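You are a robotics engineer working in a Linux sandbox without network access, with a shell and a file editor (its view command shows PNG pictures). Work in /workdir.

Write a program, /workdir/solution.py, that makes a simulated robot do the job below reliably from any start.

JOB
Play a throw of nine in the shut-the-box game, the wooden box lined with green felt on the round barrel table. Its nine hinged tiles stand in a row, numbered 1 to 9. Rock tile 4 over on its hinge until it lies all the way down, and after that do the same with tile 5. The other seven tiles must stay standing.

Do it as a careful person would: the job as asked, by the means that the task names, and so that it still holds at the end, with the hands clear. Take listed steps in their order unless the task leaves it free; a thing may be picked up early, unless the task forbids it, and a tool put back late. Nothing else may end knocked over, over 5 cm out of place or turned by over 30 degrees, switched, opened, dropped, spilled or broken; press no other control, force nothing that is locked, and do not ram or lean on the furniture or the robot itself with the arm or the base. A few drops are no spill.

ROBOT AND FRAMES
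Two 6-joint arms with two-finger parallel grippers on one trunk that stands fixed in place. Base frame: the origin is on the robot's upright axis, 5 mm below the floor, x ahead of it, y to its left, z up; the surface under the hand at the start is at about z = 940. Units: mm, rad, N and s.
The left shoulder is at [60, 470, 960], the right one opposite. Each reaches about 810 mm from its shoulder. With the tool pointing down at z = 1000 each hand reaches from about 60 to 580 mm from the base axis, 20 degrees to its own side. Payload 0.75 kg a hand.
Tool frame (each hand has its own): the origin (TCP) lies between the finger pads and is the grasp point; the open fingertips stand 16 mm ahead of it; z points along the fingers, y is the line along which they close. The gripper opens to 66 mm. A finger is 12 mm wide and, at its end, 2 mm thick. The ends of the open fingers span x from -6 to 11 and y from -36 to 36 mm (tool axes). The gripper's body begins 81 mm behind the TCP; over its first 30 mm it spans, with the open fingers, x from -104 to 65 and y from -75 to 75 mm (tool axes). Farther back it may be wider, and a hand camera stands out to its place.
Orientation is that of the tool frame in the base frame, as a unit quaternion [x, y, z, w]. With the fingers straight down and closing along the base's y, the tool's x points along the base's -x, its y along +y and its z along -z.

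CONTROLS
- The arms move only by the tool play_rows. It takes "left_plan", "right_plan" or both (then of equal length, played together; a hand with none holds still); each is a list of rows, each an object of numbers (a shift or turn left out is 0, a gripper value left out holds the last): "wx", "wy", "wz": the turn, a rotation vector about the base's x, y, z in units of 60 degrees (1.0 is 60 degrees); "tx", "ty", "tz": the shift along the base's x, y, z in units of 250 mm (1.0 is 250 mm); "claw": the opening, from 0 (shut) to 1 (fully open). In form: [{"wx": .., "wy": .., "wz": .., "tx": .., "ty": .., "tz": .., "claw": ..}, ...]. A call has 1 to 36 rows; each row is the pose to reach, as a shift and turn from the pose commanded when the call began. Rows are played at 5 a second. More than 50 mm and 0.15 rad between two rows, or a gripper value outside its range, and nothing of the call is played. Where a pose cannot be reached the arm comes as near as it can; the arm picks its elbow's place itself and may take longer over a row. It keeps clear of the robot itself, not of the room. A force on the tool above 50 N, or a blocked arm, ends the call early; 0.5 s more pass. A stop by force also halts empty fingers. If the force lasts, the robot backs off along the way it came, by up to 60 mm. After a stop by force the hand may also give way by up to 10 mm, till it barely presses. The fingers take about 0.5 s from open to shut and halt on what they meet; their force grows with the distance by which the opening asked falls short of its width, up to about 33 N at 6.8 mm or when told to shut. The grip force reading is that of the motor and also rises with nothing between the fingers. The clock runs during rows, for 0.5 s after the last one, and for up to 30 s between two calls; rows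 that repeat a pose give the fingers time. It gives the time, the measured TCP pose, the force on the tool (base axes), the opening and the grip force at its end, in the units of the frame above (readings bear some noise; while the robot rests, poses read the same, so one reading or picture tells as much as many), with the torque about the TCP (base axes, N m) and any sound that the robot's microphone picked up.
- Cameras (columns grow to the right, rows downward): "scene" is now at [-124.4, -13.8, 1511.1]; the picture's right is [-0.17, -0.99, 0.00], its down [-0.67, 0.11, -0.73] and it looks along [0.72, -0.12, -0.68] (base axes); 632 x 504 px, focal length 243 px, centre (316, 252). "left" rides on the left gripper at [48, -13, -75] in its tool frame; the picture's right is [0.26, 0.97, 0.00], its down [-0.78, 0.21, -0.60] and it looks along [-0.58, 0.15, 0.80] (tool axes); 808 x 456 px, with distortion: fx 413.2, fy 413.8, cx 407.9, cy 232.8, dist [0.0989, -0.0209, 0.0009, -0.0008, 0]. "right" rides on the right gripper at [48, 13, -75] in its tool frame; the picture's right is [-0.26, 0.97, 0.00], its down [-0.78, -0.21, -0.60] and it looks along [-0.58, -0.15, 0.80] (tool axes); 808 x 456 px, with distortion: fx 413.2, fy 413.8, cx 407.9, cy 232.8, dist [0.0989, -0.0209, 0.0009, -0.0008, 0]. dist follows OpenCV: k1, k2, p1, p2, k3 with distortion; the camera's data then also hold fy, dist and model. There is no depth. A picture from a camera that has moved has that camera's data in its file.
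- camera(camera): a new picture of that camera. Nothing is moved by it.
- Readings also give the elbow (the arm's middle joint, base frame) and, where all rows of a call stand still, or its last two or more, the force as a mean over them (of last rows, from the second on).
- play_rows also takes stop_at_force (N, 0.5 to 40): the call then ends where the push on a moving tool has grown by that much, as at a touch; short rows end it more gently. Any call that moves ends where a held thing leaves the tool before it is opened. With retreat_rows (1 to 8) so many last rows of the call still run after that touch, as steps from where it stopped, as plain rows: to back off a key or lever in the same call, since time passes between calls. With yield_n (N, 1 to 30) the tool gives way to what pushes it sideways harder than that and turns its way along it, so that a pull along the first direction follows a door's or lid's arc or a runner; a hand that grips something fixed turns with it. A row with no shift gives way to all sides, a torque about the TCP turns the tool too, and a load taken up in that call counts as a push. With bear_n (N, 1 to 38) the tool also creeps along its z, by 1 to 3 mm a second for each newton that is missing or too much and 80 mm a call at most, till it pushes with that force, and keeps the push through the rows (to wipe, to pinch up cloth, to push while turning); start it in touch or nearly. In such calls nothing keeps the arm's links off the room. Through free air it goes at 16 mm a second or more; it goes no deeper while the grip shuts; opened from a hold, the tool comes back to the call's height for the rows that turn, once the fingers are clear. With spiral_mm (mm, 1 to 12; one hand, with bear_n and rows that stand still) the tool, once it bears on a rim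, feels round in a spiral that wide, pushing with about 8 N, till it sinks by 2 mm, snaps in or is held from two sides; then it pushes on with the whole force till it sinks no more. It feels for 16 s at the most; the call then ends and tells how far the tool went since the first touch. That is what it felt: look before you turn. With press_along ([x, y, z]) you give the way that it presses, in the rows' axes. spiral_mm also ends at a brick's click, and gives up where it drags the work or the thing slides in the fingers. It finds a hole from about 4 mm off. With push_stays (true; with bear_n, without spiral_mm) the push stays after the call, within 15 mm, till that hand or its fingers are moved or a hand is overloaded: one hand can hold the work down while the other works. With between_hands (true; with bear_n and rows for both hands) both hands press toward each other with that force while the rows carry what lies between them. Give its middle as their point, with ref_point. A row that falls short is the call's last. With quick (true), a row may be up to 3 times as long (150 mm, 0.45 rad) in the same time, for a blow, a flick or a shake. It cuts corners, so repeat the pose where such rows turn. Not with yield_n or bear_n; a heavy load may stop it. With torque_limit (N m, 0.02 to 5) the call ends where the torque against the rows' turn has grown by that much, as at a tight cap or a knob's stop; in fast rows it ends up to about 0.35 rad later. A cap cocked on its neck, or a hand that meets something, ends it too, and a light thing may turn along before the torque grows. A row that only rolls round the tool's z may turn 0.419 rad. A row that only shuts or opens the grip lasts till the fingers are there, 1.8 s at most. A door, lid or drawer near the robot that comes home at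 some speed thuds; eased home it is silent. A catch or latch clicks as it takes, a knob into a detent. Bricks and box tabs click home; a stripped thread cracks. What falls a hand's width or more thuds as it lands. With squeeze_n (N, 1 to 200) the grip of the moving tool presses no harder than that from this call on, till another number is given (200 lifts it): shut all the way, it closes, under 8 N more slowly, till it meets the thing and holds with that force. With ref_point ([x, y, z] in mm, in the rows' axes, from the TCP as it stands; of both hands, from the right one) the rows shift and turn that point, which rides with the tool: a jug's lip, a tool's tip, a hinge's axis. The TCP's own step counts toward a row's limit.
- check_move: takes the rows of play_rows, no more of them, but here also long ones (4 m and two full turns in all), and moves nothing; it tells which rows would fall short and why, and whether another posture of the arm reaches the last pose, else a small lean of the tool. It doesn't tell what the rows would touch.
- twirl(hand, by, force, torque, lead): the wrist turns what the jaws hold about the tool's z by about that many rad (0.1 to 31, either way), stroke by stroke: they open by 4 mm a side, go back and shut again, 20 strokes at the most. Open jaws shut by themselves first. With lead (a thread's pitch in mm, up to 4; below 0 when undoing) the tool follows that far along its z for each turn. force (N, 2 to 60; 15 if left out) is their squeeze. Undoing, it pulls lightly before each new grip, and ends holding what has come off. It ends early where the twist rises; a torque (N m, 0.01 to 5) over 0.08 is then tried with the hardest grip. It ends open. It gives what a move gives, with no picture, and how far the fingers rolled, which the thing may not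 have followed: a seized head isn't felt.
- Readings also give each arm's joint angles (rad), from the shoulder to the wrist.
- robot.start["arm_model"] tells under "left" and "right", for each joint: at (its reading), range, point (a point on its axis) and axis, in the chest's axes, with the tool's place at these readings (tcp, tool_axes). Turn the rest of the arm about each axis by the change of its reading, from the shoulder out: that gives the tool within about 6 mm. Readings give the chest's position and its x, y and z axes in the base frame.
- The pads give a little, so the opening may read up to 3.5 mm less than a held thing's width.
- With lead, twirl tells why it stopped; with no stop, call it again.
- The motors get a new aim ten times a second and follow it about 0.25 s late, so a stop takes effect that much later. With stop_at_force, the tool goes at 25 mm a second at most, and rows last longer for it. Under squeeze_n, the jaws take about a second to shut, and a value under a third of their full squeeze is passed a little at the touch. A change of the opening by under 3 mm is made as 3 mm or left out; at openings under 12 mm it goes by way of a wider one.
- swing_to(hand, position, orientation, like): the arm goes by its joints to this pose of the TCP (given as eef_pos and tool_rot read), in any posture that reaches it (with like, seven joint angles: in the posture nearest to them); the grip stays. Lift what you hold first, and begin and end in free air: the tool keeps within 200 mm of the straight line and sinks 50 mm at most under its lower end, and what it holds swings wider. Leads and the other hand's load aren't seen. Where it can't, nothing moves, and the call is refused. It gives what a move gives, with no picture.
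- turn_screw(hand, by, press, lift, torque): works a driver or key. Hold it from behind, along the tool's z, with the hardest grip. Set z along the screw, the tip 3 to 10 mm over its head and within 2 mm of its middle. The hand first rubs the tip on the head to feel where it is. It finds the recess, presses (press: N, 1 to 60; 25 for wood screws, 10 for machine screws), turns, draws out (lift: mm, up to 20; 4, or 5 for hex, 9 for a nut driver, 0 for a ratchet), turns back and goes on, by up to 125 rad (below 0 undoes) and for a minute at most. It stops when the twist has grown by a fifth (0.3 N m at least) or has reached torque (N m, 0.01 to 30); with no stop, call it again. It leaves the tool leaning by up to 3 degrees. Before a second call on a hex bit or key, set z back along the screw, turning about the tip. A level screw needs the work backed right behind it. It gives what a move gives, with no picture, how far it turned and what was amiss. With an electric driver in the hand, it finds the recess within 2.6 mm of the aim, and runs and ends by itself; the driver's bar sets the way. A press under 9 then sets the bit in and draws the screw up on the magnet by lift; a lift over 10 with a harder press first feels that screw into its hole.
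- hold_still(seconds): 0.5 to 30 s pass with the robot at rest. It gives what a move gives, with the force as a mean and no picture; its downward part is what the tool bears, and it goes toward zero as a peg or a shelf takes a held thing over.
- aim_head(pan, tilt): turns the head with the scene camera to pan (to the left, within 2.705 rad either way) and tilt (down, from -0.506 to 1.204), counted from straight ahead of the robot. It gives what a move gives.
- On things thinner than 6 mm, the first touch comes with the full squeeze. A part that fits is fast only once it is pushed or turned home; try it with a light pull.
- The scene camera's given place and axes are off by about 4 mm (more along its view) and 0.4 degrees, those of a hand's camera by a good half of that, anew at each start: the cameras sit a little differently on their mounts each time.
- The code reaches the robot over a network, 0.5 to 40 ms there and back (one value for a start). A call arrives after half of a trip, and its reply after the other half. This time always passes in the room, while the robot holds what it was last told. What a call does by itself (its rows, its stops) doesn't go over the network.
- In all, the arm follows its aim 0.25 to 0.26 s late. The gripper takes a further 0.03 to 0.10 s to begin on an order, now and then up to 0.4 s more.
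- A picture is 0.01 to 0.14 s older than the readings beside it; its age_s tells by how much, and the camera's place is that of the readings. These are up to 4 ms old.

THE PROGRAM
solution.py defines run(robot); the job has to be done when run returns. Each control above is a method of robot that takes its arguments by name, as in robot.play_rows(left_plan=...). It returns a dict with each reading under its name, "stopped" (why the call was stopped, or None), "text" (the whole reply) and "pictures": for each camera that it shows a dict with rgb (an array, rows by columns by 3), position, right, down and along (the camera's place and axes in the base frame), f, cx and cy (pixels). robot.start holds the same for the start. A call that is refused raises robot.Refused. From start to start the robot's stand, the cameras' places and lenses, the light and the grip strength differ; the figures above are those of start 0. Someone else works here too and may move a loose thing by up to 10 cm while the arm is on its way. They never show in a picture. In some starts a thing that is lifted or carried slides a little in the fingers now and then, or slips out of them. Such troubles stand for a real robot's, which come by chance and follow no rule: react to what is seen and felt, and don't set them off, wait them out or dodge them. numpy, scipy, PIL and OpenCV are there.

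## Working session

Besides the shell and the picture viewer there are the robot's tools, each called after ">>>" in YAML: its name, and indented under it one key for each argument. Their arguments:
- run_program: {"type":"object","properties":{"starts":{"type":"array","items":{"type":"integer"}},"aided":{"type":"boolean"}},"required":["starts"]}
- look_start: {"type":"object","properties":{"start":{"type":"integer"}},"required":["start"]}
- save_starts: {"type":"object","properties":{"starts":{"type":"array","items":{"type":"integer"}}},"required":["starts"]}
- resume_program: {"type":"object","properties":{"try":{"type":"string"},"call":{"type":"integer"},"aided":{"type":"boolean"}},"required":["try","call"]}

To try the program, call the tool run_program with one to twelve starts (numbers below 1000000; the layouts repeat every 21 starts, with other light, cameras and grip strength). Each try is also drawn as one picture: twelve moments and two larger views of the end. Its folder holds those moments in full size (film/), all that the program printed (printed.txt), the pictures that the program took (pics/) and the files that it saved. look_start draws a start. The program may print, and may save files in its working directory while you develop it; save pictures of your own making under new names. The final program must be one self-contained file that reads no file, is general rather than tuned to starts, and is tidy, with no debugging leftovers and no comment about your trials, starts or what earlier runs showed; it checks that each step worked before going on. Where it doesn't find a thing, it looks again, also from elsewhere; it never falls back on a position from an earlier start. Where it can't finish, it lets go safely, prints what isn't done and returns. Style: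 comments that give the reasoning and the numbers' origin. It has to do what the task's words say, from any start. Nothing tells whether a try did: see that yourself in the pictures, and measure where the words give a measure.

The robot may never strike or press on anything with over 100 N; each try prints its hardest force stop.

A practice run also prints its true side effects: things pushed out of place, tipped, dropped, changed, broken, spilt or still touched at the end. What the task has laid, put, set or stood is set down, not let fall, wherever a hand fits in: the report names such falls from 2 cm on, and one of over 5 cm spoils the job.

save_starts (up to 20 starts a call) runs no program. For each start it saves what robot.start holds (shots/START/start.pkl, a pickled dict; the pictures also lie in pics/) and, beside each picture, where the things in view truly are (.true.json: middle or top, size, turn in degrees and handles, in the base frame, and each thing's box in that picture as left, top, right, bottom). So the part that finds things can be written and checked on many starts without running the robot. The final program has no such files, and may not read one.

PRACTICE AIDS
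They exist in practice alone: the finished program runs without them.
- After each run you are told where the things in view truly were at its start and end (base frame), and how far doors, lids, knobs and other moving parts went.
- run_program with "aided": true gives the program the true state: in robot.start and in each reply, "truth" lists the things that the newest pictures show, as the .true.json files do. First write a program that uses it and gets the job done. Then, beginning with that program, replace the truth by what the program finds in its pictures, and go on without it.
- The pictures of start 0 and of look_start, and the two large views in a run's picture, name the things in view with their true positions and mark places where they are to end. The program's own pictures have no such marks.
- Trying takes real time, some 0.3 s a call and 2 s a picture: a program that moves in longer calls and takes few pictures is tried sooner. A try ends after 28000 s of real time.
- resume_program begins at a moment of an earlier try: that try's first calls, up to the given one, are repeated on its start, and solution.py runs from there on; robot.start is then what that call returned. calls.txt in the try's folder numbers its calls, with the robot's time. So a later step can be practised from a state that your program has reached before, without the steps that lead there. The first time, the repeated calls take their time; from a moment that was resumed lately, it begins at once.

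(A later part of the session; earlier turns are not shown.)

View /tmp/rc0.png

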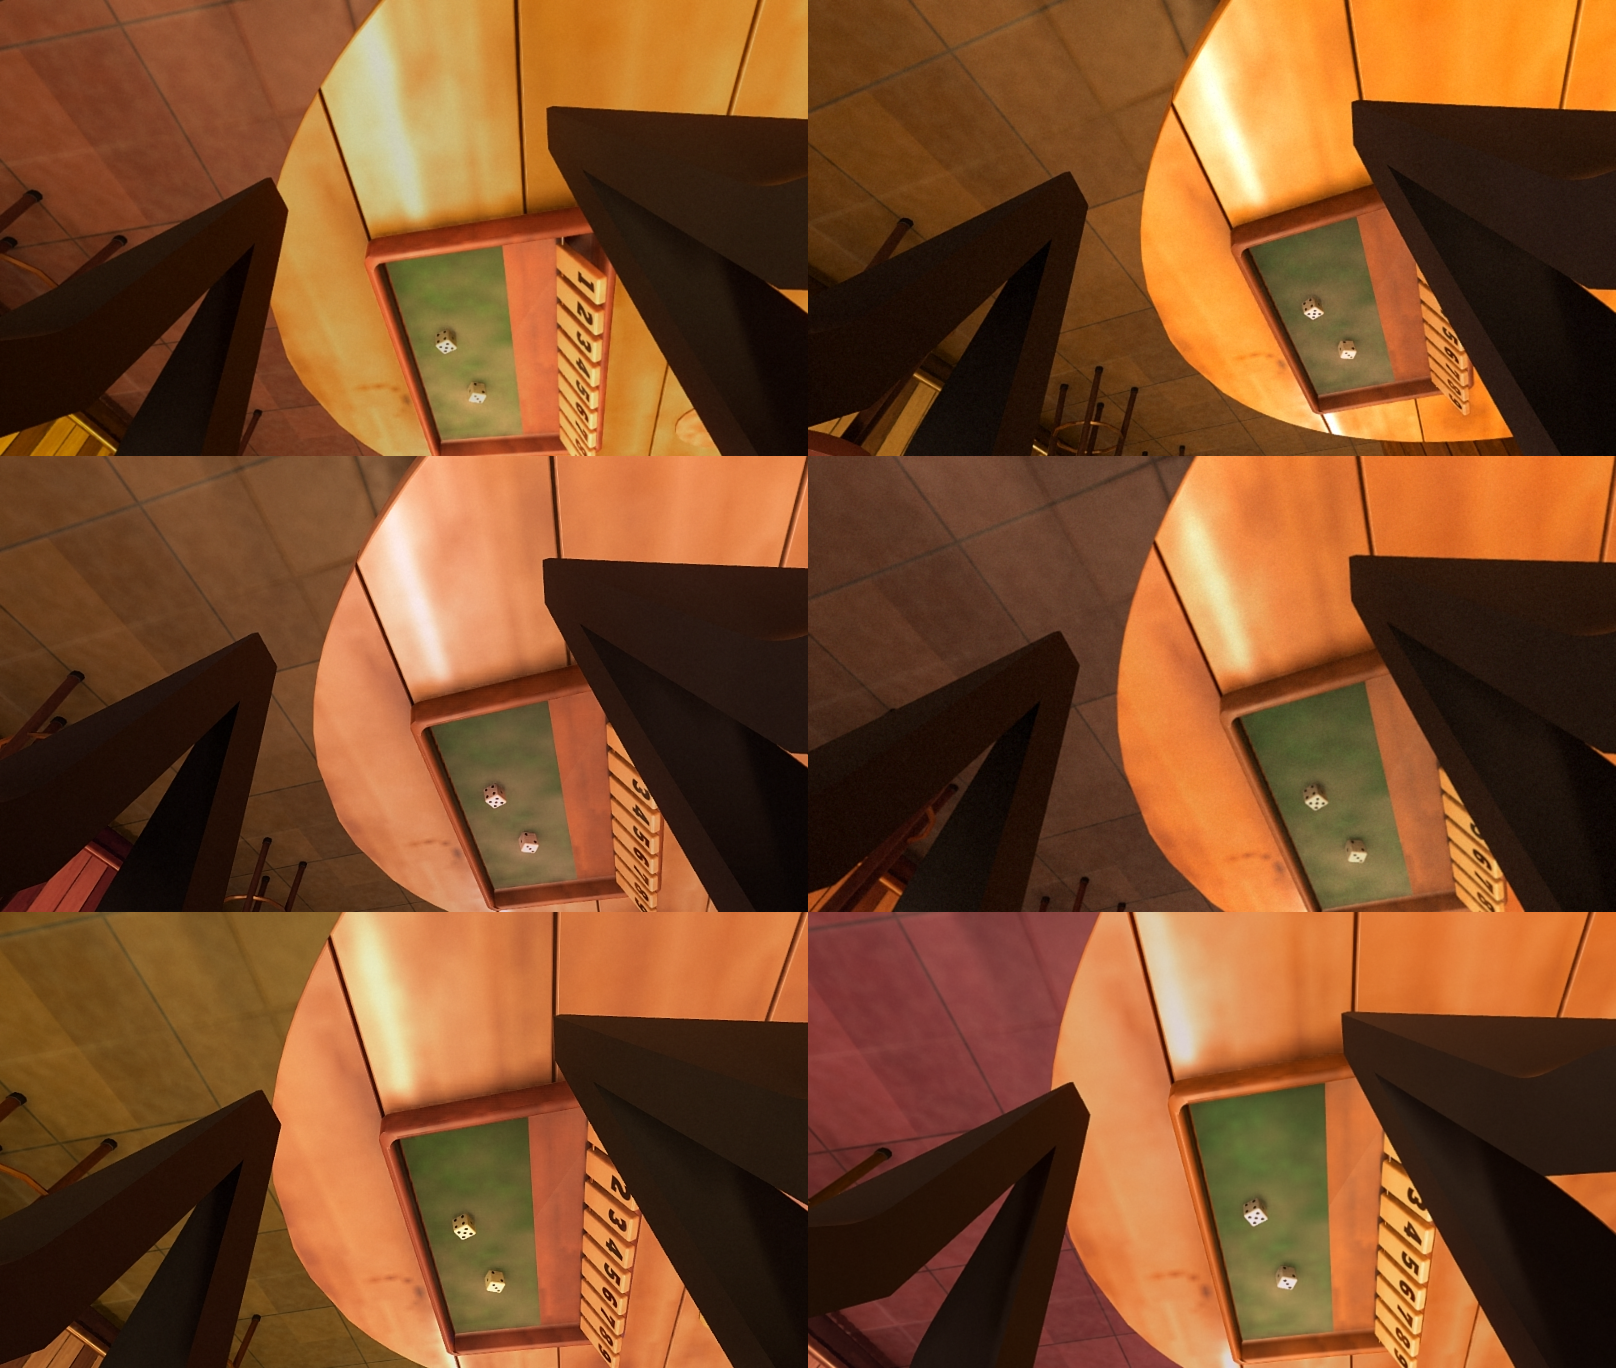

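View /tmp/z.png

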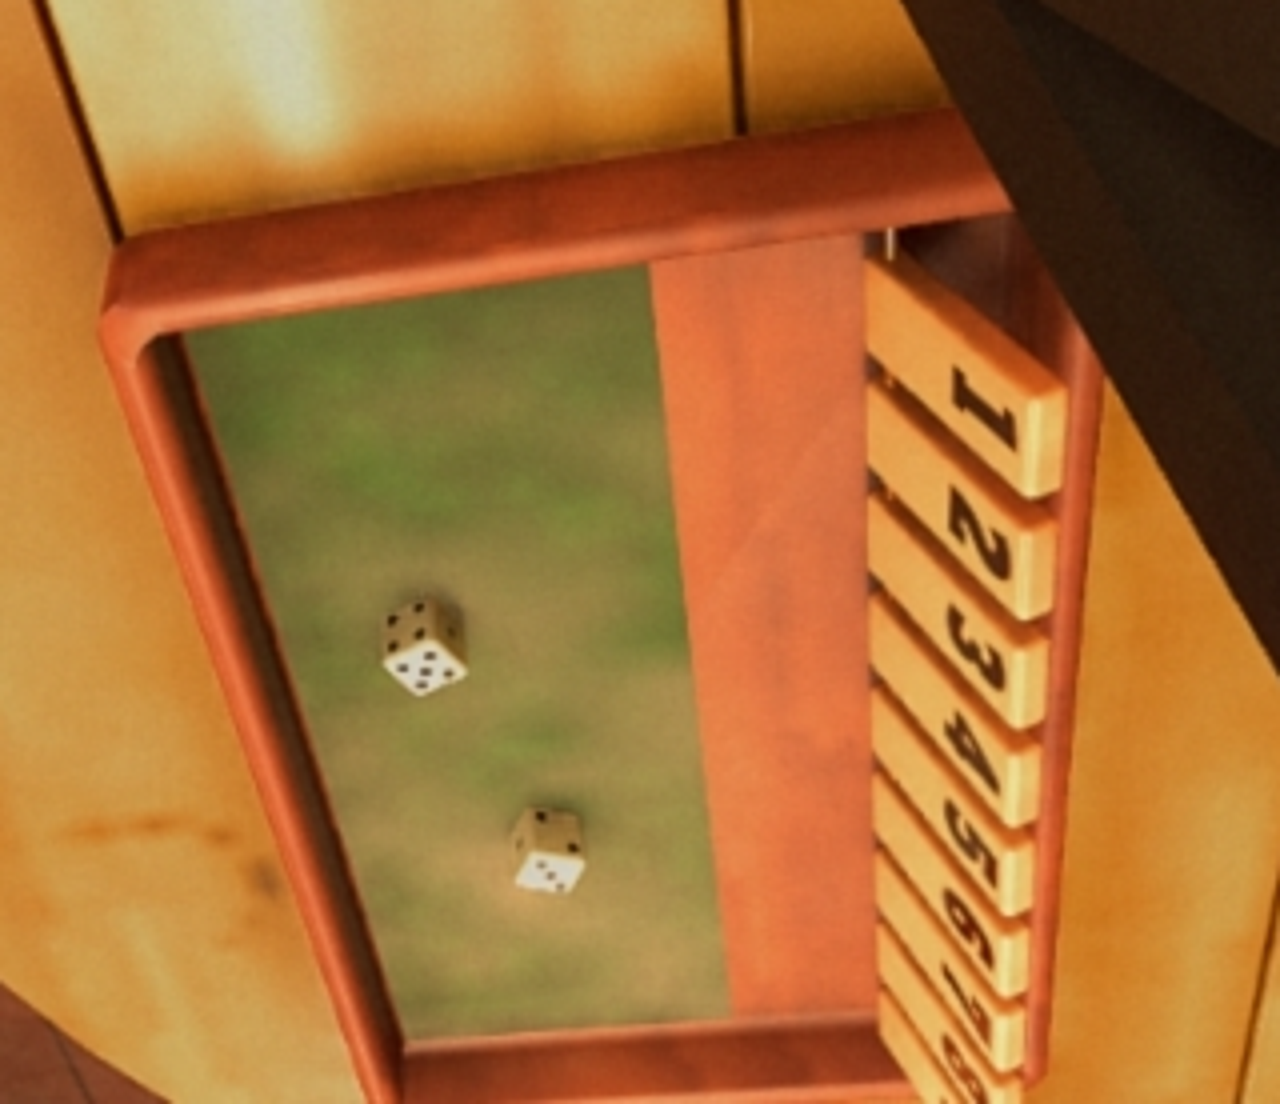

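```bash
cd /workdir; cat > /tmp/a.py <<'E'
import pickle, json, numpy as np
np.set_printoptions(precision=2,suppress=True)
acc={}
for s in range(20):
    t={}
    for c in ['scene','right','left']:
        for x in json.load(open(f'shots/{s}/pics/000_{c}.true.json'))['things']:
            t[x['name']]=x
    g=t['dice game']
    piv=np.array([x['pivot'] for n,x in t.items() if 'tile' in n])
    p=np.polyfit(piv[:,0],piv[:,1],1); yaw=np.arctan(p[0])
    R=np.array([[np.cos(yaw),-np.sin(yaw),0],[np.sin(yaw),np.cos(yaw),0],[0,0,1]])
    o=np.array(g['centre']); o[2]=g['foot_top_z'][0]
    for n,x in t.items():
        if 'tile' in n:
            for k in ['centre','pivot']:
                acc.setdefault((n,k),[]).append(R.T@(np.array(x[k])-o))
            acc.setdefault((n,'h'),[]).append(R.T@(np.array(x['handles'][0])-o))
    print(s,np.degrees(yaw).round(1),g['yaw'],[x['now'] for n,x in t.items() if 'tile' in n])
for k,v in acc.items(): print(k,len(v),np.mean(v,0),np.std(v,0))
E
python3 /tmp/a.py
```

```text
0 -5.4 -5.0 [-0.0, -0.0, -0.0, -0.0, -0.0, -0.0, -0.0]
1 2.6 2.0 [-0.0, -0.0, -0.0, -0.0, -0.0, -0.0]
2 0.9 1.0 [-0.0, -0.0, -0.0, -0.0, -0.0, -0.0]
3 6.5 7.0 [-0.0, -0.0, -0.0, -0.0, -0.0, -0.0, -0.0, -0.0]
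4 -4.6 -5.0 [-0.0, -0.0, -0.0, -0.0, -0.0, -0.0, -0.0, -0.0]
5 -3.7 -4.0 [-0.0, -0.0, -0.0, -0.0, -0.0, -0.0, -0.0, -0.0, -0.0]
6 -3.7 -4.0 [-0.0, -0.0, -0.0, -0.0, -0.0, -0.0, -0.0]
7 3.8 4.0 [-0.0, -0.0, -0.0, -0.0, -0.0, -0.0]
8 0.3 0.0 [-0.0, -0.0, -0.0, -0.0, -0.0, -0.0, -0.0, -0.0]
9 -1.9 -2.0 [-0.0, -0.0, -0.0, -0.0, -0.0, -0.0, -0.0, -0.0]
10 0.4 0.0 [-0.0, -0.0, -0.0, -0.0, -0.0, -0.0, -0.0, -0.0, -0.0]
11 2.0 2.0 [-0.0, -0.0, -0.0, -0.0, -0.0, -0.0, -0.0]
12 -6.3 -6.0 [-0.0, -0.0, -0.0, -0.0, -0.0, -0.0, -0.0, -0.0, -0.0]
13 -6.2 -6.0 [-0.0, -0.0, -0.0, -0.0, -0.0, -0.0, -0.0]
14 5.1 5.0 [-0.0, -0.0, -0.0, -0.0, -0.0, -0.0, -0.0, -0.0]
15 3.4 3.0 [-0.0, -0.0, -0.0, -0.0, -0.0, -0.0]
16 -1.3 -1.0 [-0.0, -0.0, -0.0, -0.0, -0.0, -0.0, -0.0]
17 -0.6 -1.0 [-0.0, -0.0, -0.0, -0.0, -0.0, -0.0]
18 -5.5 -6.0 [-0.0, -0.0, -0.0, -0.0, -0.0, -0.0, -0.0, -0.0, -0.0]
19 -1.3 -1.0 [-0.0, -0.0, -0.0, -0.0, -0.0, -0.0]
('number four tile', 'centre') 20 [-34.03  67.1   41.75] [0.44 0.43 0.43]
('number four tile', 'pivot') 20 [-33.93  59.83  22.  ] [0.37 0.49 0.  ]
('number four tile', 'h') 20 [-33.9   72.31  55.8 ] [0.37 0.31 0.4 ]
('number five tile', 'centre') 20 [-0.01 67.15 41.75] [0.4  0.39 0.43]
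('number five tile', 'pivot') 20 [ 0.08 59.99 22.  ] [0.37 0.3  0.  ]
('number five tile', 'h') 20 [ 0.03 72.31 55.8 ] [0.43 0.36 0.4 ]
('number one tile', 'centre') 20 [-135.92   67.08   41.75] [0.3  0.47 0.43]
('number one tile', 'pivot') 20 [-136.02   59.91   22.  ] [0.37 0.35 0.  ]
('number one tile', 'h') 20 [-136.13   72.23   55.8 ] [0.41 0.46 0.4 ]
('number two tile', 'centre') 20 [-101.99   67.02   41.75] [0.41 0.42 0.43]
('number two tile', 'pivot') 20 [-101.99   59.97   22.  ] [0.41 0.4  0.  ]
('number two tile', 'h') 20 [-102.05   72.19   55.8 ] [0.37 0.43 0.4 ]
('number three tile', 'centre') 20 [-68.11  67.19  41.75] [0.47 0.56 0.43]
('number three tile', 'pivot') 20 [-68.02  59.77  22.  ] [0.41 0.41 0.  ]
('number three tile', 'h') 20 [-67.98  72.4   55.8 ] [0.35 0.45 0.4 ]
('number six tile', 'centre') 20 [34.01 67.06 41.75] [0.34 0.4  0.43]
('number six tile', 'pivot') 20 [34.11 59.94 22.  ] [0.38 0.37 0.  ]
('number six tile', 'h') 20 [33.95 72.22 55.8 ] [0.48 0.37 0.4 ]
('number seven tile', 'centre') 14 [68.02 66.95 41.71] [0.43 0.42 0.45]
('number seven tile', 'pivot') 14 [68.02 59.79 22.  ] [0.41 0.42 0.  ]
('number seven tile', 'h') 14 [67.87 72.18 55.79] [0.46 0.45 0.41]
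('number eight tile', 'centre') 9 [101.92  67.21  41.67] [0.42 0.39 0.47]
('number eight tile', 'pivot') 9 [101.96  59.75  22.  ] [0.52 0.37 0.  ]
('number eight tile', 'h') 9 [101.95  72.34  55.78] [0.4  0.22 0.42]
('number nine tile', 'centre') 4 [136.04  67.08  41.5 ] [0.37 0.2  0.5 ]
('number nine tile', 'pivot') 4 [136.25  60.07  22.  ] [0.59 0.21 0.  ]
('number nine tile', 'h') 4 [136.2   72.38  55.5 ] [0.46 0.35 0.5 ]
```

```bash
mkdir -p /workdir/dev; cd /workdir; cat > dev/kin.py <<'E'
import pickle, json, numpy as np
from scipy.spatial.transform import Rotation as Ro
def load(s): return pickle.load(open(f'/workdir/shots/{s}/start.pkl','rb'))
def truth(s):
    t={}
    for c in ['scene','right','left']:
        for x in json.load(open(f'/workdir/shots/{s}/pics/000_{c}.true.json'))['things']:
            t[x['name']]=x
    g=t['dice game']
    piv=np.array([x['pivot'] for n,x in t.items() if 'tile' in n])
    yaw=np.arctan(np.polyfit(piv[:,0],piv[:,1],1)[0])
    o=np.array(g['centre']); o[2]=g['foot_top_z'][0]
    return o,yaw
def Rz(a): return Ro.from_rotvec([0,0,a]).as_matrix()
E
cat > /tmp/a.py <<'E'
import sys; sys.path.insert(0,'/workdir/dev')
from kin import *
for s in range(20):
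    o,yaw=truth(s); R=Rz(yaw)
    out=[]
    for sh,pts in (((60,-470,960),[(0,90,58)]),((60,470,960),[(0,45,50)])):
        p=o+R@np.array(pts[0]); d=p-np.array(sh); az=np.arctan2(d[1],d[0])
        for th in range(0,91):
            z=np.array([np.sin(np.radians(th))*np.cos(az),np.sin(np.radians(th))*np.sin(az),-np.cos(np.radians(th))])
            if np.linalg.norm(d-216*z)<590: break
        out.append((round(np.hypot(*d[:2])),round(np.degrees(az-yaw)),th))
    print(s,o,np.degrees(yaw).round(1),out)
E
python3 /tmp/a.py; python3 - <<'E'
import pickle
from PIL import Image
d=pickle.load(open('/workdir/shots/1/start.pkl','rb'))
Image.fromarray(d['pictures']['scene']['rgb'][140:340,220:560]).resize((1700,1000),Image.BICUBIC).save('/tmp/z.png')
E
```

```text
0 [ 594. -132.  940.] -5.4 [(691, 44, 40), (775, -41, 66)]
1 [614. -75. 939.] 2.6 [(733, 39, 52), (745, -45, 55)]
2 [611. -64. 927.] 0.9 [(740, 41, 53), (736, -43, 51)]
3 [573. -28. 935.] 6.5 [(732, 40, 51), (681, -48, 36)]
4 [563. -93. 927.] -4.6 [(691, 47, 39), (725, -41, 48)]
5 [523. -54. 930.] -3.7 [(690, 51, 39), (668, -42, 32)]
6 [ 581. -125.  940.] -3.7 [(683, 43, 38), (760, -43, 60)]
7 [632. -42. 943.] 3.8 [(767, 39, 64), (736, -43, 52)]
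8 [560. -32. 927.] 0.3 [(727, 46, 49), (677, -43, 34)]
9 [551. -74. 928.] -1.9 [(693, 46, 39), (701, -43, 41)]
10 [553.  -9. 942.] 0.4 [(739, 48, 54), (657, -42, 31)]
11 [601. -40. 941.] 2.0 [(748, 42, 57), (712, -43, 45)]
12 [547. -81. 933.] -6.3 [(690, 50, 39), (706, -40, 43)]
13 [ 590. -113.  926.] -6.2 [(700, 46, 41), (759, -39, 59)]
14 [554.  -2. 928.] 5.1 [(740, 44, 53), (650, -46, 28)]
15 [620. -63. 935.] 3.4 [(745, 38, 55), (741, -45, 53)]
16 [ 619. -110.  940.] -1.3 [(719, 40, 48), (775, -42, 66)]
17 [596. -66. 935.] -0.6 [(730, 43, 50), (727, -42, 49)]
18 [ 556. -119.  944.] -5.5 [(670, 47, 35), (739, -42, 53)]
19 [613. -64. 931.] -1.3 [(744, 43, 55), (739, -40, 52)]
```

View /tmp/z.png

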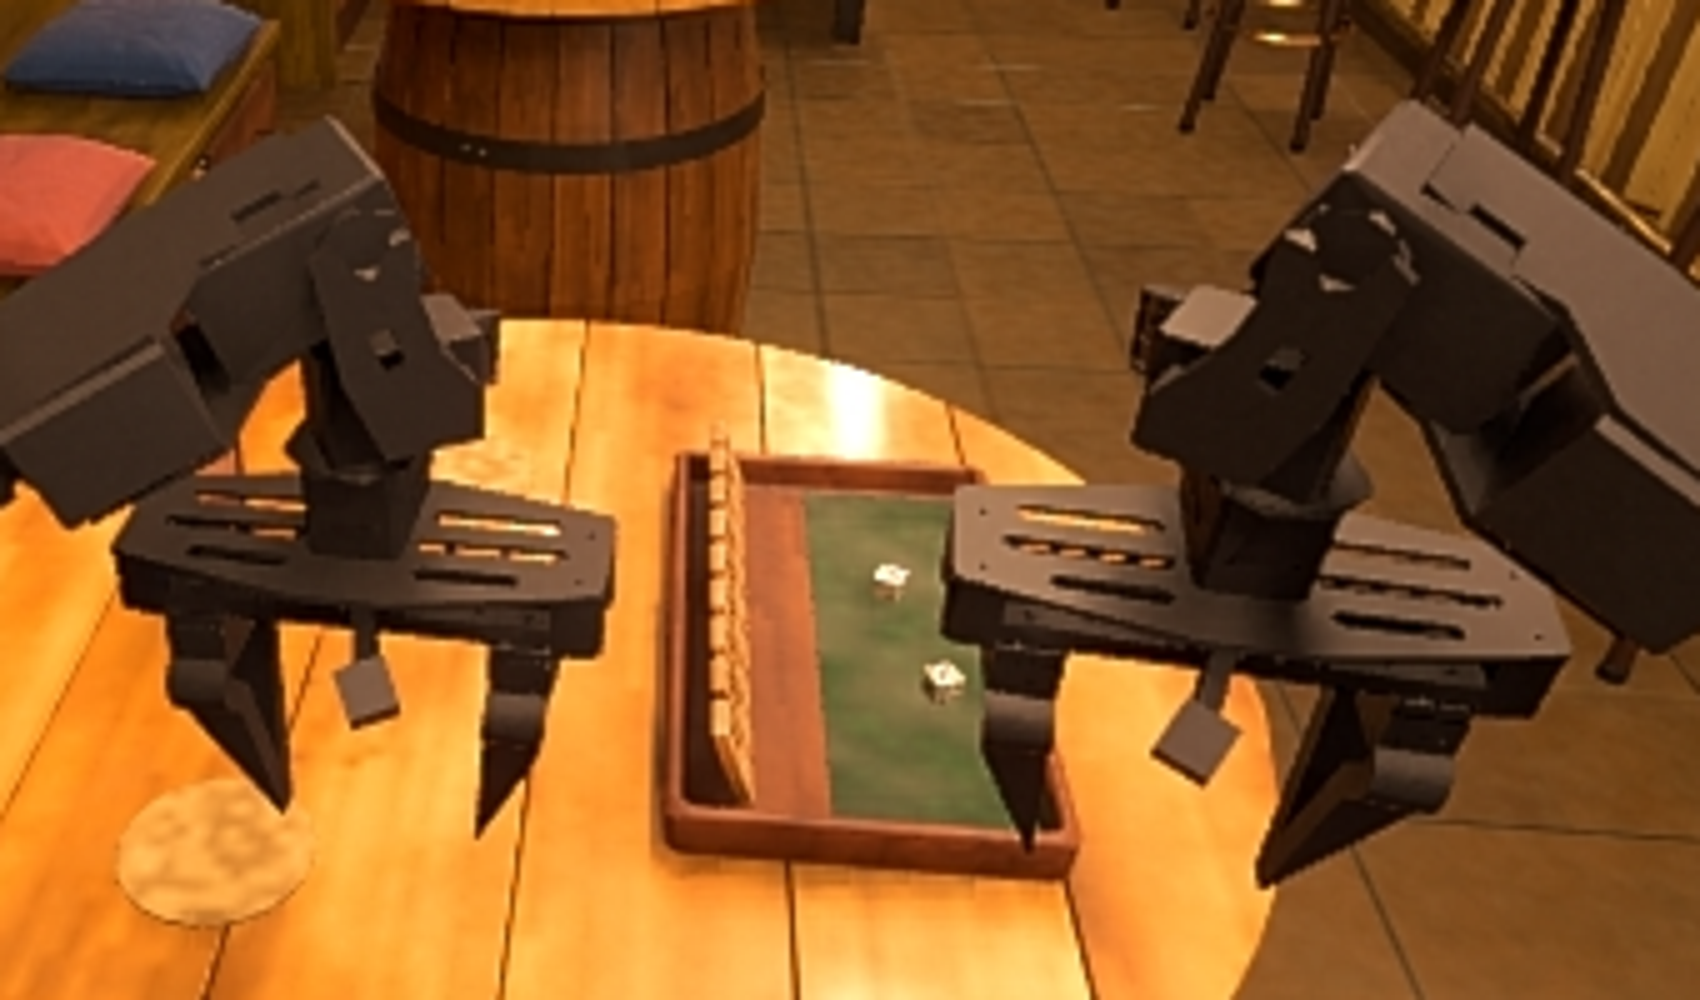

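```bash
cd /workdir; cat > dev/head.py <<'E'
import numpy as np, pickle, json
from scipy.spatial.transform import Rotation as Ro
np.set_printoptions(precision=1, suppress=True, linewidth=160)
def Rz(a): return Ro.from_rotvec([0,0,a]).as_matrix()
def tool(az, th, roll=0.0):
    az,th,roll=np.radians([az,th,roll])
    z=np.array([np.sin(th)*np.cos(az),np.sin(th)*np.sin(az),-np.cos(th)])
    y=np.array([-np.sin(az),np.cos(az),0]); x=np.cross(y,z)
    return np.c_[x,y,z]@Rz(roll)
class Arm:
    def __init__(s,robot,hand):
        s.r=robot; s.h=hand; s.last=robot.start
        s.p,s.R=s.meas()
    def meas(s):
        return np.array(s.last[s.h+'_eef_pos']),Ro.from_quat(s.last[s.h+'_tool_rot']).as_matrix()
    def go(s,p=None,R=None,claw=None,step=40,hold=1,**kw):
        p=s.p if p is None else np.array(p,float); R=s.R if R is None else R
        d=p-s.p; w=Ro.from_matrix(R@s.R.T).as_rotvec()
        n=int(max(1,np.ceil(np.linalg.norm(d)/step),np.ceil(np.linalg.norm(w)/0.12)))
        rows=[]
        for f in list(np.arange(1,n+1)/n)+[1]*hold:
            row=dict(zip(['tx','ty','tz','wx','wy','wz'],map(float,np.r_[d*f/250,w*f/(np.pi/3)])))
            if claw is not None: row['claw']=claw
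            rows.append(row)
        s.last=s.r.play_rows(**{s.h+'_plan':rows},**kw)
        s.p,s.R=p,R
        mp,mR=s.meas()
        print(s.h,'cmd',p,'err',mp-p,'rot',np.degrees(Ro.from_matrix(mR@R.T).as_rotvec()),'F',s.last[s.h+'_wrist_force'],'stop',s.last['stopped'],'q',s.last[s.h+'_joint angles'],list(s.last['pictures']))
        return s.last
def boxpose(tr):
    t={x['name']:x for x in (tr['things'] if isinstance(tr,dict) else tr)}
    g=t['dice game']
    piv=np.array([x['pivot'] for n,x in t.items() if 'tile' in n])
    yaw=np.arctan(np.polyfit(piv[:,0],piv[:,1],1)[0])
    o=np.array(g['centre']); o[2]=g['foot_top_z'][0]
    return o,yaw
def angles(r):
    tr=r.get('truth') or []
    return {x['name'].split()[1]:x['now'] for x in (tr['things'] if isinstance(tr,dict) else tr) if 'tile' in x['name']}
LOG=[]
def snap(robot,cam,tag=''):
    r=robot.camera(camera=cam); r=dict(r); r['tag']=tag; r['cam']=cam; LOG.append(r)
    print('pic',len(LOG)-1,cam,tag,angles(r))
    return r
def dump(robot):
    pickle.dump({'start':dict(robot.start),'log':LOG},open('log.pkl','wb'))
E
cat > dev/e1.py <<'E'
def run(robot):
    print(robot.start['truth'])
    o,yaw=boxpose(robot.start['truth']); B=Rz(yaw); print(o,np.degrees(yaw))
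    r=Arm(robot,'right'); l=Arm(robot,'left')
    W=lambda *p:o+B@np.array(p,float)
    az=42
    x=r.go(claw=0.0,hold=4); print(x['text']); print(x.keys())
    snap(robot,'right','closed')
    # look at the right gripper from the left hand
    r.go([400,-100,1200],tool(0,0))
    l.go([380,130,1200],tool(-90,55))
    snap(robot,'left','side view')
    r.go([400,-100,1200],tool(90,0))
    snap(robot,'left','front view')
    l.go([300,300,1200],tool(0,0))
    r.go(W(-60,0,220),tool(az,10))
    snap(robot,'right','high')
    r.go(W(-34,60,150),tool(az,55))
    snap(robot,'right','hover150')
    r.go(W(-34,60,110),tool(az,55))
    snap(robot,'right','hover110')
    l.go(W(-150,200,150),tool(-50,40))
    snap(robot,'left','from behind')
    snap(robot,'scene')
    dump(robot)
E
cat dev/head.py dev/e1.py > solution.py
```

```text
(no output)
```

>>> run_program:
  starts: [1]
  aided: true

```text
start 1: the program ran to its end; ended at 21 s after 17 calls; force stops 0; side effects: dice box four was not taken as far as it goes; dice box five was not taken as far as it goes; picture: runs/002_start1/film.png
truly, at the start (base frame, mm): number four tile middle [577.0, -9.0, 981.0], turned to -0.0 degrees (shut 0.0, open 105.0); number five tile middle [611.0, -7.0, 981.0], turned to -0.0 degrees (shut 0.0, open 105.0); cork coaster middle [410.0, 237.0, 940.0], turned -178.0 degrees; number one tile middle [475.0, -13.0, 981.0], turned to -0.0 degrees (shut 0.0, open 105.0); number two tile middle [509.0, -12.0, 981.0], turned to -0.0 degrees (shut 0.0, open 105.0); number three tile middle [543.0, -10.0, 981.0], turned to -0.0 degrees (shut 0.0, open 105.0); die middle [576.0, -126.0, 955.0], turned -153.0 degrees; dice game middle [614.0, -75.0, 954.0],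 turned 2.0 degrees; number six tile middle [645.0, -6.0, 981.0], turned to -0.0 degrees (shut 0.0, open 105.0)
truly, at the end (base frame, mm): number four tile middle [577.0, -9.0, 981.0], turned to -0.0 degrees (shut 0.0, open 105.0); number five tile middle [611.0, -7.0, 981.0], turned to -0.0 degrees (shut 0.0, open 105.0); number one tile middle [475.0, -13.0, 981.0], turned to -0.0 degrees (shut 0.0, open 105.0); number two tile middle [509.0, -12.0, 981.0], turned to -0.0 degrees (shut 0.0, open 105.0); number three tile middle [543.0, -10.0, 981.0], turned to -0.0 degrees (shut 0.0, open 105.0); cork coaster middle [410.0, 237.0, 940.0], turned -178.0 degrees; die middle [576.0, -126.0, 955.0], turned -153.0 degrees; number six tile middle [645.0, -6.0, 981.0], turned to -0.0 degrees (shut 0.0, open 105.0); dice game middle [614.0, -75.0, 954.0], turned 2.0 degrees; number seven tile middle [679.0, -4.0, 981.0], turned to -0.0 degrees (shut 0.0, open 105.0); table menu middle [648.0, 297.0, 1017.0], turned -148.0 degrees; die middle [666.0, -102.0, 955.0], turned -113.0 degrees; number eight tile middle [713.0, -3.0, 981.0], turned to -0.0 degrees (shut 0.0, open 105.0); number nine tile middle [747.0, -1.0, 981.0], turned to -0.0 degrees (shut 0.0, open 105.0); cork coaster middle [774.0, 173.0, 940.0], turned -178.0 degrees
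truly, parts that move: number four tile turns from 0 (shut) to 105 (open) degrees: -0 at the start, -0 to -0 on the way, -0 at the end; number five tile turns from 0 (shut) to 105 (open) degrees: -0 at the start, -0 to -0 on the way, -0 at the end; number one tile turns from 0 (shut) to 105 (open) degrees: -0 at the start, -0 to -0 on the way, -0 at the end; number two tile turns from 0 (shut) to 105 (open) degrees: -0 at the start, -0 to -0 on the way, -0 at the end; number three tile turns from 0 (shut) to 105 (open) degrees: -0 at the start, -0 to -0 on the way, -0 at the end; number six tile turns from 0 (shut) to 105 (open) degrees: -0 at the start, -0 to -0 on the way, -0 at the end; number seven tile turns from 0 (shut) to 105 (open) degrees: -0 at the start, -0 to -0 on the way, -0 at the end; number eight tile turns from 0 (shut) to 105 (open) degrees: -0 at the start, -0 to -0 on the way, -0 at the end
ints allow a turn about the tool's z of", 'chest position', 'chest axes', 'head pan, tilt', 'truth', 'pictures'])
pic 0 right closed {'four': -0.0, 'five': -0.0, 'one': -0.0, 'two': -0.0, 'three': -0.0, 'six': -0.0}
right cmd [ 400. -100. 1200.] err [-95.8 -25.8 -16.7] rot [0.  0.2 0.1] F [-13.7, -19.0, -20.9] stop None q [0.953, 0.428, 0.0, 0.524, 0.003, 2.194, 0.951] []
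left cmd [ 380.  130. 1200.] err [-1.8  2.2  0.6] rot [ 0.3  1.  -0.5] F [-15.1, 6.5, -12.3] stop None q [0.497, 0.042, 0.0, 1.332, 0.848, 1.316, -1.101] []
pic 1 left side view {'four': -0.0, 'five': -0.0, 'one': -0.0, 'two': -0.0, 'three': -0.0, 'six': -0.0, 'seven': -0.0, 'eight': -0.0}
right cmd [ 400. -100. 1200.] err [-95.  -25.8 -21.1] rot [-0.3  1.1 -0.2] F [-1.8, -2.1, -0.9] stop None q [0.946, 0.429, 0.0, 0.536, 0.016, 2.192, -0.613] []
pic 2 left front view {'four': -0.0, 'five': -0.0, 'one': -0.0, 'two': -0.0, 'three': -0.0, 'six': -0.0, 'seven': -0.0, 'eight': -0.0}
left cmd [ 300.  300. 1200.] err [-1.7  0.6  3.8] rot [-0.8 -0.5 -0.3] F [-8.5, 5.0, -11.4] stop None q [0.613, -0.119, 0.0, 1.21, 0.009, 2.037, 0.611] []
right cmd [ 554.1  -77.7 1159. ] err [-189.5  -40.6    1.6] rot [-5.5  3.8 29.8] F [2.2, 2.5, 4.0] stop None q [0.846, 0.623, 0.0, 0.257, 0.033, 2.21, -0.387] []
pic 3 right high {'four': -0.0, 'five': -0.0, 'one': -0.0, 'two': -0.0, 'three': -0.0, 'six': -0.0, 'seven': -0.0, 'eight': -0.0, 'nine': -0.0}
right cmd [ 577.3  -16.6 1089. ] err [-188.2  -39.7  -10. ] rot [-21.8  -8.9  20. ] F [11.7, 14.5, 5.0] stop None q [0.948, 0.094, 0.0, 1.599, -0.209, 0.656, -0.204] []
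pic 4 right hover150 {'four': -0.0, 'five': -0.0, 'one': -0.0, 'two': -0.0, 'three': -0.0, 'six': -0.0, 'seven': -0.0, 'eight': -0.0, 'nine': -0.0}
right cmd [ 577.3  -16.6 1049. ] err [-190.2  -41.9    1.7] rot [-20.9  -9.8  20. ] F [5.0, 6.5, 5.7] stop None q [0.946, 0.094, 0.0, 1.705, -0.25, 0.531, -0.157] []
pic 5 right hover110 {'four': -0.0, 'five': -0.0, 'one': -0.0, 'two': -0.0, 'three': -0.0, 'six': -0.0, 'seven': -0.0, 'eight': -0.0, 'nine': -0.0}
left cmd [ 455.1  118.  1089. ] err [-3.1  2.4  4.9] rot [-0.4  0.4 -0.7] F [2.5, -2.3, 8.1] stop None q [0.674, 0.133, 0.0, 1.447, 0.185, 0.883, -0.274] []
pic 6 left from behind {'four': -0.0, 'five': -0.0, 'one': -0.0, 'two': -0.0, 'three': -0.0, 'six': -0.0, 'seven': -0.0, 'eight': -0.0, 'nine': -0.0}
pic 7 scene  {'four': -0.0, 'five': -0.0, 'one': -0.0, 'two': -0.0, 'three': -0.0, 'six': -0.0, 'seven': -0.0, 'eight': -0.0, 'nine': -0.0}
```

```bash
cd /workdir/runs/002_start1; ls -R . | head -60; head -c 6000 printed.txt | tail -c 3500; cat calls.txt
```

```text
.:
calls.txt
film
film.png
log.pkl
pics
printed.txt
solution.py

./film:
00_0s.png
01_0s.png
02_7s.png
03_7s.png
04_14s.png
05_14s.png
06_21s.png
07_21s.png
08_21s.png
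09_21s.png
10_21s.png
11_21s.png

./pics:
000_left.json
000_left.png
000_right.json
000_right.png
000_scene.json
000_scene.png
002_right.json
002_right.png
006_left.json
006_left.png
008_left.json
008_left.png
012_right.json
012_right.png
014_right.json
014_right.png
016_right.json
016_right.png
019_left.json
019_left.png
020_scene.json
020_scene.png
0.255, 0.0, 0.927, 0.002, 1.974, 1.04]
left_elbow: [127.2, 355.1, 1234.9]
right_eef_pos: [255.9, -137.5, 1171.1]
right_tool_rot: [-0.002, 1.0, -0.004, -0.004]
right_wrist_force: [6.9, 10.0, 12.3]
right_mean force: [3.63, 5.99, 7.18]
right_wrist_torque: [-0.33, 0.31, 0.02]
right_grip_width: 0.0
right_grip_force: 23.7
right_joint angles: [1.037, 0.194, 0.0, 0.937, 0.003, 2.021, 1.035]
right_elbow: [118.8, -370.0, 1243.1]
right joints allow a turn about the tool's z of: [1.92, -4.014]
chest position: [0.0, 0.0, 960.1]
chest axes: [[1.0, 0.0, 0.0], [0.0, 1.0, 0.0], [0.0, 0.0, 1.0]]
head pan, tilt: [0.164, 0.63]
dict_keys(['stopped', 'text', 't', 'left_eef_pos', 'left_tool_rot', 'left_wrist_force', 'left_mean force', 'left_wrist_torque', 'left_grip_width', 'left_grip_force', 'left_joint angles', 'left_elbow', 'right_eef_pos', 'right_tool_rot', 'right_wrist_force', 'right_mean force', 'right_wrist_torque', 'right_grip_width', 'right_grip_force', 'right_joint angles', 'right_elbow', "right joints allow a turn about the tool's z of", 'chest position', 'chest axes', 'head pan, tilt', 'truth', 'pictures'])
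pic 0 right closed {'four': -0.0, 'five': -0.0, 'one': -0.0, 'two': -0.0, 'three': -0.0, 'six': -0.0}
right cmd [ 400. -100. 1200.] err [-95.8 -25.8 -16.7] rot [0.  0.2 0.1] F [-13.7, -19.0, -20.9] stop None q [0.953, 0.428, 0.0, 0.524, 0.003, 2.194, 0.951] []
left cmd [ 380.  130. 1200.] err [-1.8  2.2  0.6] rot [ 0.3  1.  -0.5] F [-15.1, 6.5, -12.3] stop None q [0.497, 0.042, 0.0, 1.332, 0.848, 1.316, -1.101] []
pic 1 left side view {'four': -0.0, 'five': -0.0, 'one': -0.0, 'two': -0.0, 'three': -0.0, 'six': -0.0, 'seven': -0.0, 'eight': -0.0}
right cmd [ 400. -100. 1200.] err [-95.  -25.8 -21.1] rot [-0.3  1.1 -0.2] F [-1.8, -2.1, -0.9] stop None q [0.946, 0.429, 0.0, 0.536, 0.016, 2.192, -0.613] []
pic 2 left front view {'four': -0.0, 'five': -0.0, 'one': -0.0, 'two': -0.0, 'three': -0.0, 'six': -0.0, 'seven': -0.0, 'eight': -0.0}
left cmd [ 300.  300. 1200.] err [-1.7  0.6  3.8] rot [-0.8 -0.5 -0.3] F [-8.5, 5.0, -11.4] stop None q [0.613, -0.119, 0.0, 1.21, 0.009, 2.037, 0.611] []
right cmd [ 554.1  -77.7 1159. ] err [-189.5  -40.6    1.6] rot [-5.5  3.8 29.8] F [2.2, 2.5, 4.0] stop None q [0.846, 0.623, 0.0, 0.257, 0.033, 2.21, -0.387] []
pic 3 right high {'four': -0.0, 'five': -0.0, 'one': -0.0, 'two': -0.0, 'three': -0.0, 'six': -0.0, 'seven': -0.0, 'eight': -0.0, 'nine': -0.0}
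right cmd [ 577.3  -16.6 1089. ] err [-188.2  -39.7  -10. ] rot [-21.8  -8.9  20. ] F [11.7, 14.5, 5.0] stop None q [0.948, 0.094, 0.0, 1.599, -0.209, 0.656, -0.204] []
pic 4 right hover150 {'four': -0.0, 'five': -0.0, 'one': -0.0, 'two': -0.0, 'three': -0.0, 'six': -0.0, 'seven': -0.0, 'eight': -0.0, 'nine': -0.0}
right cmd [ 577.3  -16.6 1049. ] err [-190.2  -41.9    1.7] rot [-20.9  -9.8  20. ] F [5.0, 6.5, 5.7] stop None q [0.946, 0.094, 0.0, 1.705, -0.25, 0.531, -0.157] []
pic 5 right hover110 {'four': -0.0, 'five': -0.0, 'one': -0.0, 'two': -0.0, 'three': -0.0, 'six': -0.0, 'seven': -0.0, 'eight': -0.0, 'nine': -0.0}
left cmd [ 455.1  118.  1089. ] err [-3.1  2.4  4.9] rot [-0.4  0.4 -0.7] F [2.5, -2.3, 8.1] stop None q [0.674, 0.133, 0.0, 1.447, 0.185, 0.883, -0.274] []
pic 6 left from behind {'four': -0.0, 'five': -0.0, 'one': -0.0, 'two': -0.0, 'three': -0.0, 'six': -0.0, 'seven': -0.0, 'eight': -0.0, 'nine': -0.0}
pic 7 scene  {'four': -0.0, 'five': -0.0, 'one': -0.0, 'two': -0.0, 'three': -0.0, 'six': -0.0, 'seven': -0.0, 'eight': -0.0, 'nine': -0.0}
1 2.0 s play_rows
2 2.0 s camera
3 3.0 s play_rows
4 6.7 s play_rows
5 6.7 s camera
6 10.4 s play_rows
7 10.4 s camera
8 14.1 s play_rows
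9 15.5 s play_rows
10 15.5 s camera
11 17.7 s play_rows
12 17.7 s camera
13 18.6 s play_rows
14 18.7 s camera
15 21.4 s play_rows
16 21.4 s camera
17 21.5 s camera
```

View /workdir/runs/002_start1/film.png

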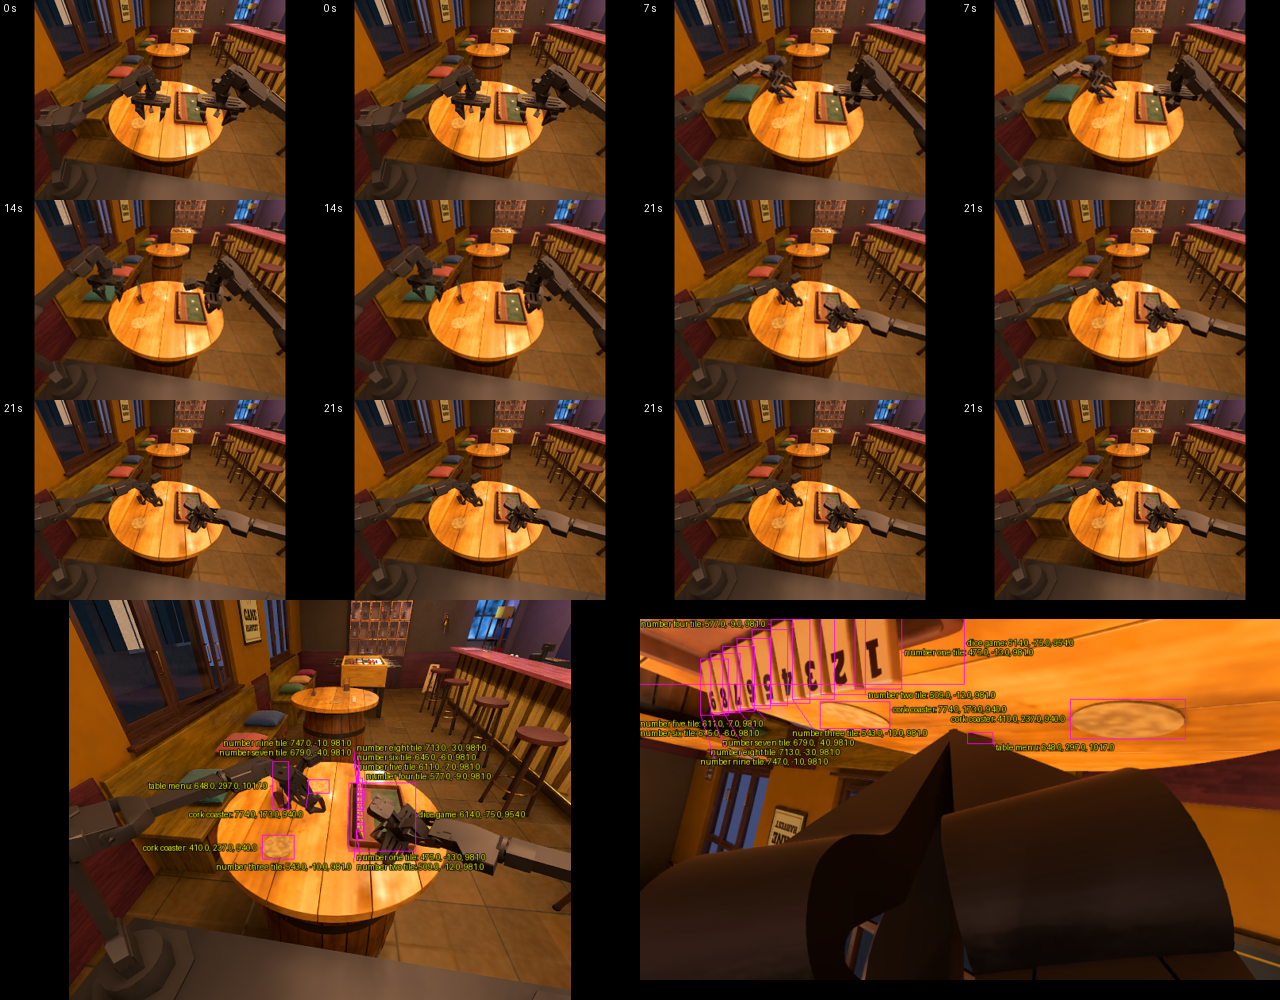

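```bash
cd /workdir; cat > dev/mont.py <<'E'
import sys, numpy as np
from PIL import Image, ImageDraw
out=sys.argv[1]; cols=int(sys.argv[2]); fs=sys.argv[3:]
ims=[Image.open(f).convert('RGB') for f in fs]
w=max(i.width for i in ims); h=max(i.height for i in ims)
M=Image.new('RGB',(w*cols,h*((len(ims)+cols-1)//cols)))
for k,(i,f) in enumerate(zip(ims,fs)):
    ImageDraw.Draw(i).text((4,4),f[-40:],fill=(0,255,255))
    M.paste(i,(w*(k%cols),h*(k//cols)))
M.save(out)
E
cd runs/002_start1/pics; python3 /workdir/dev/mont.py /tmp/m.png 2 002_right.png 006_left.png 008_left.png 012_right.png 014_right.png 019_left.png
```

```text
(no output)
```

View /tmp/m.png

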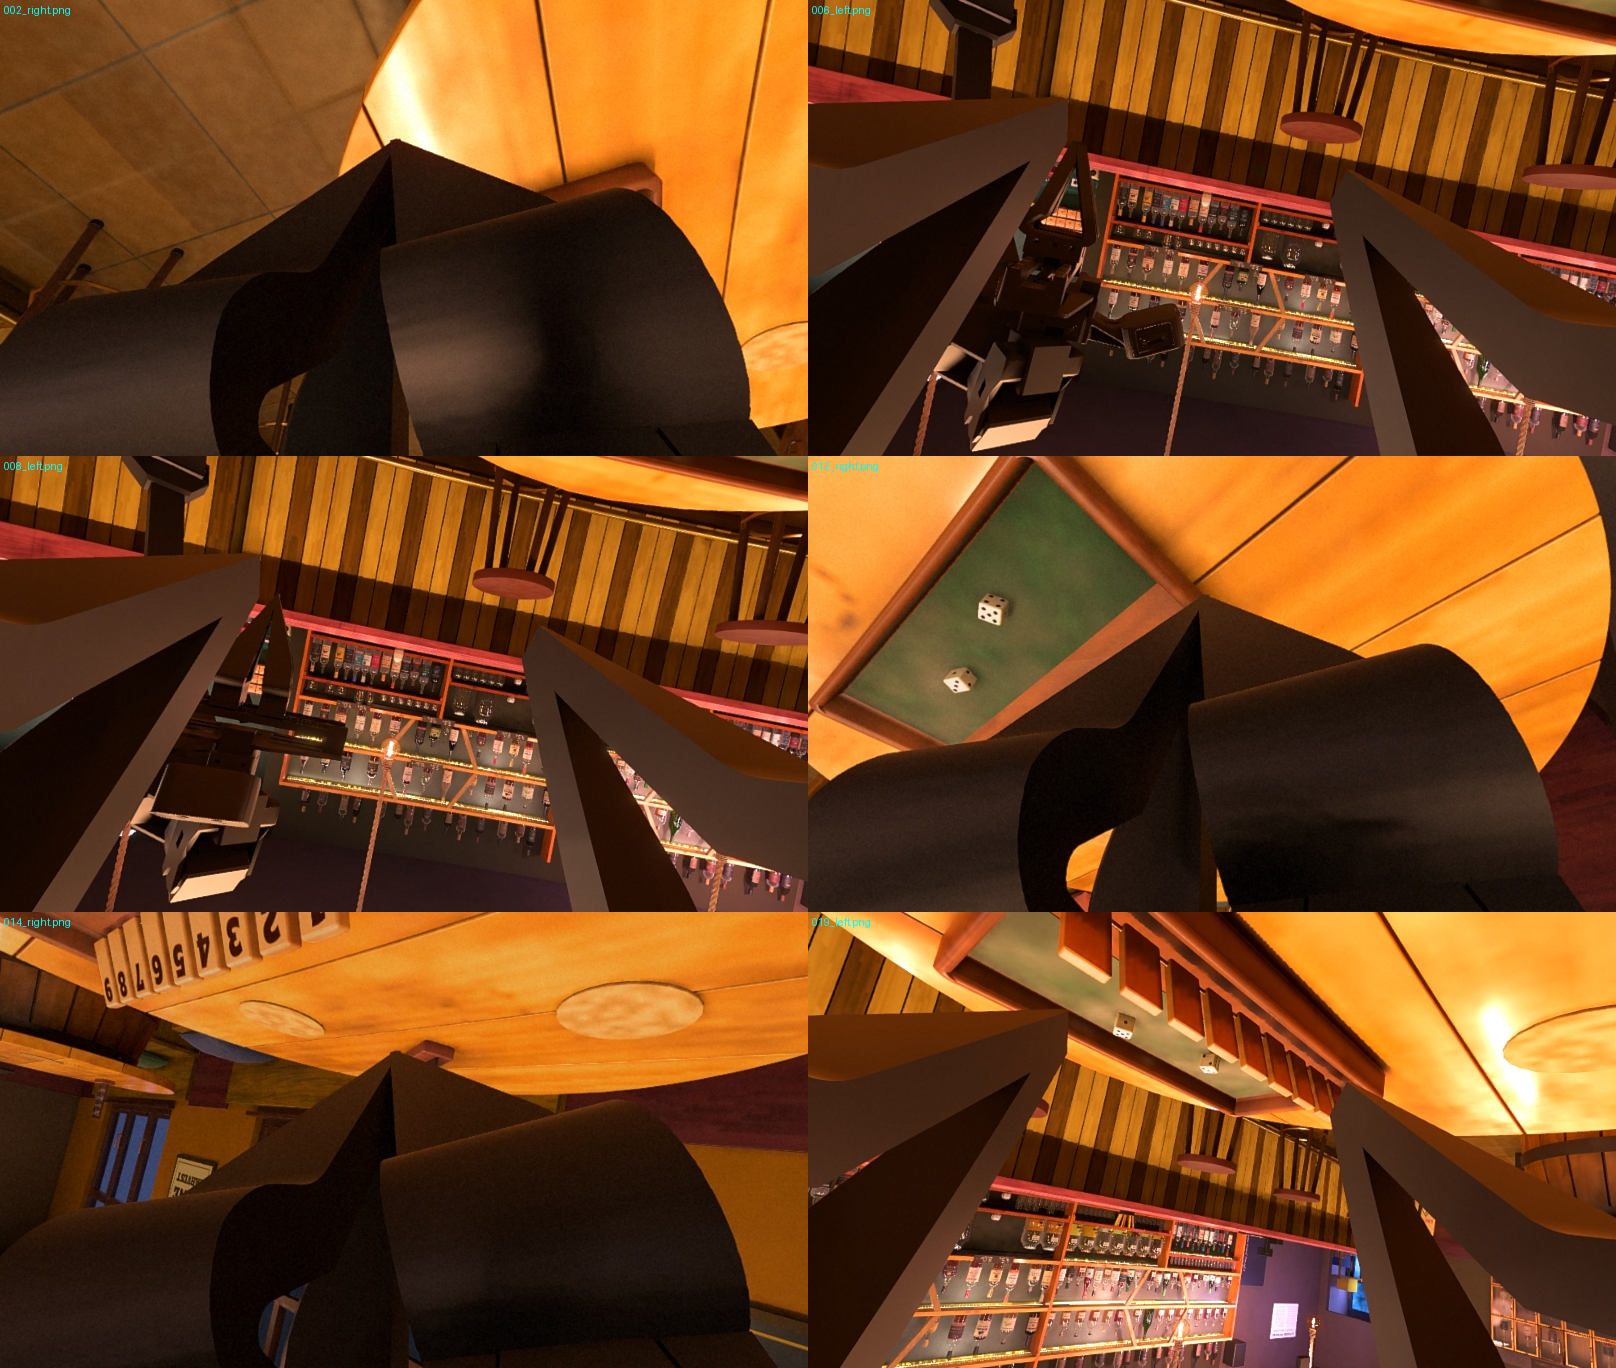

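```bash
cd /workdir/runs/002_start1/pics; python3 - <<'E'
from PIL import Image
import numpy as np
a=np.array(Image.open('006_left.png').convert('RGB'))[110:456,90:400]
b=np.array(Image.open('008_left.png').convert('RGB'))[110:456,90:400]
m=np.hstack([a,b])/255.
Image.fromarray((m**0.5*255).astype('uint8')).resize((1860,1038),Image.BICUBIC).save('/tmp/z.png')
E
```

```text
(no output)
```

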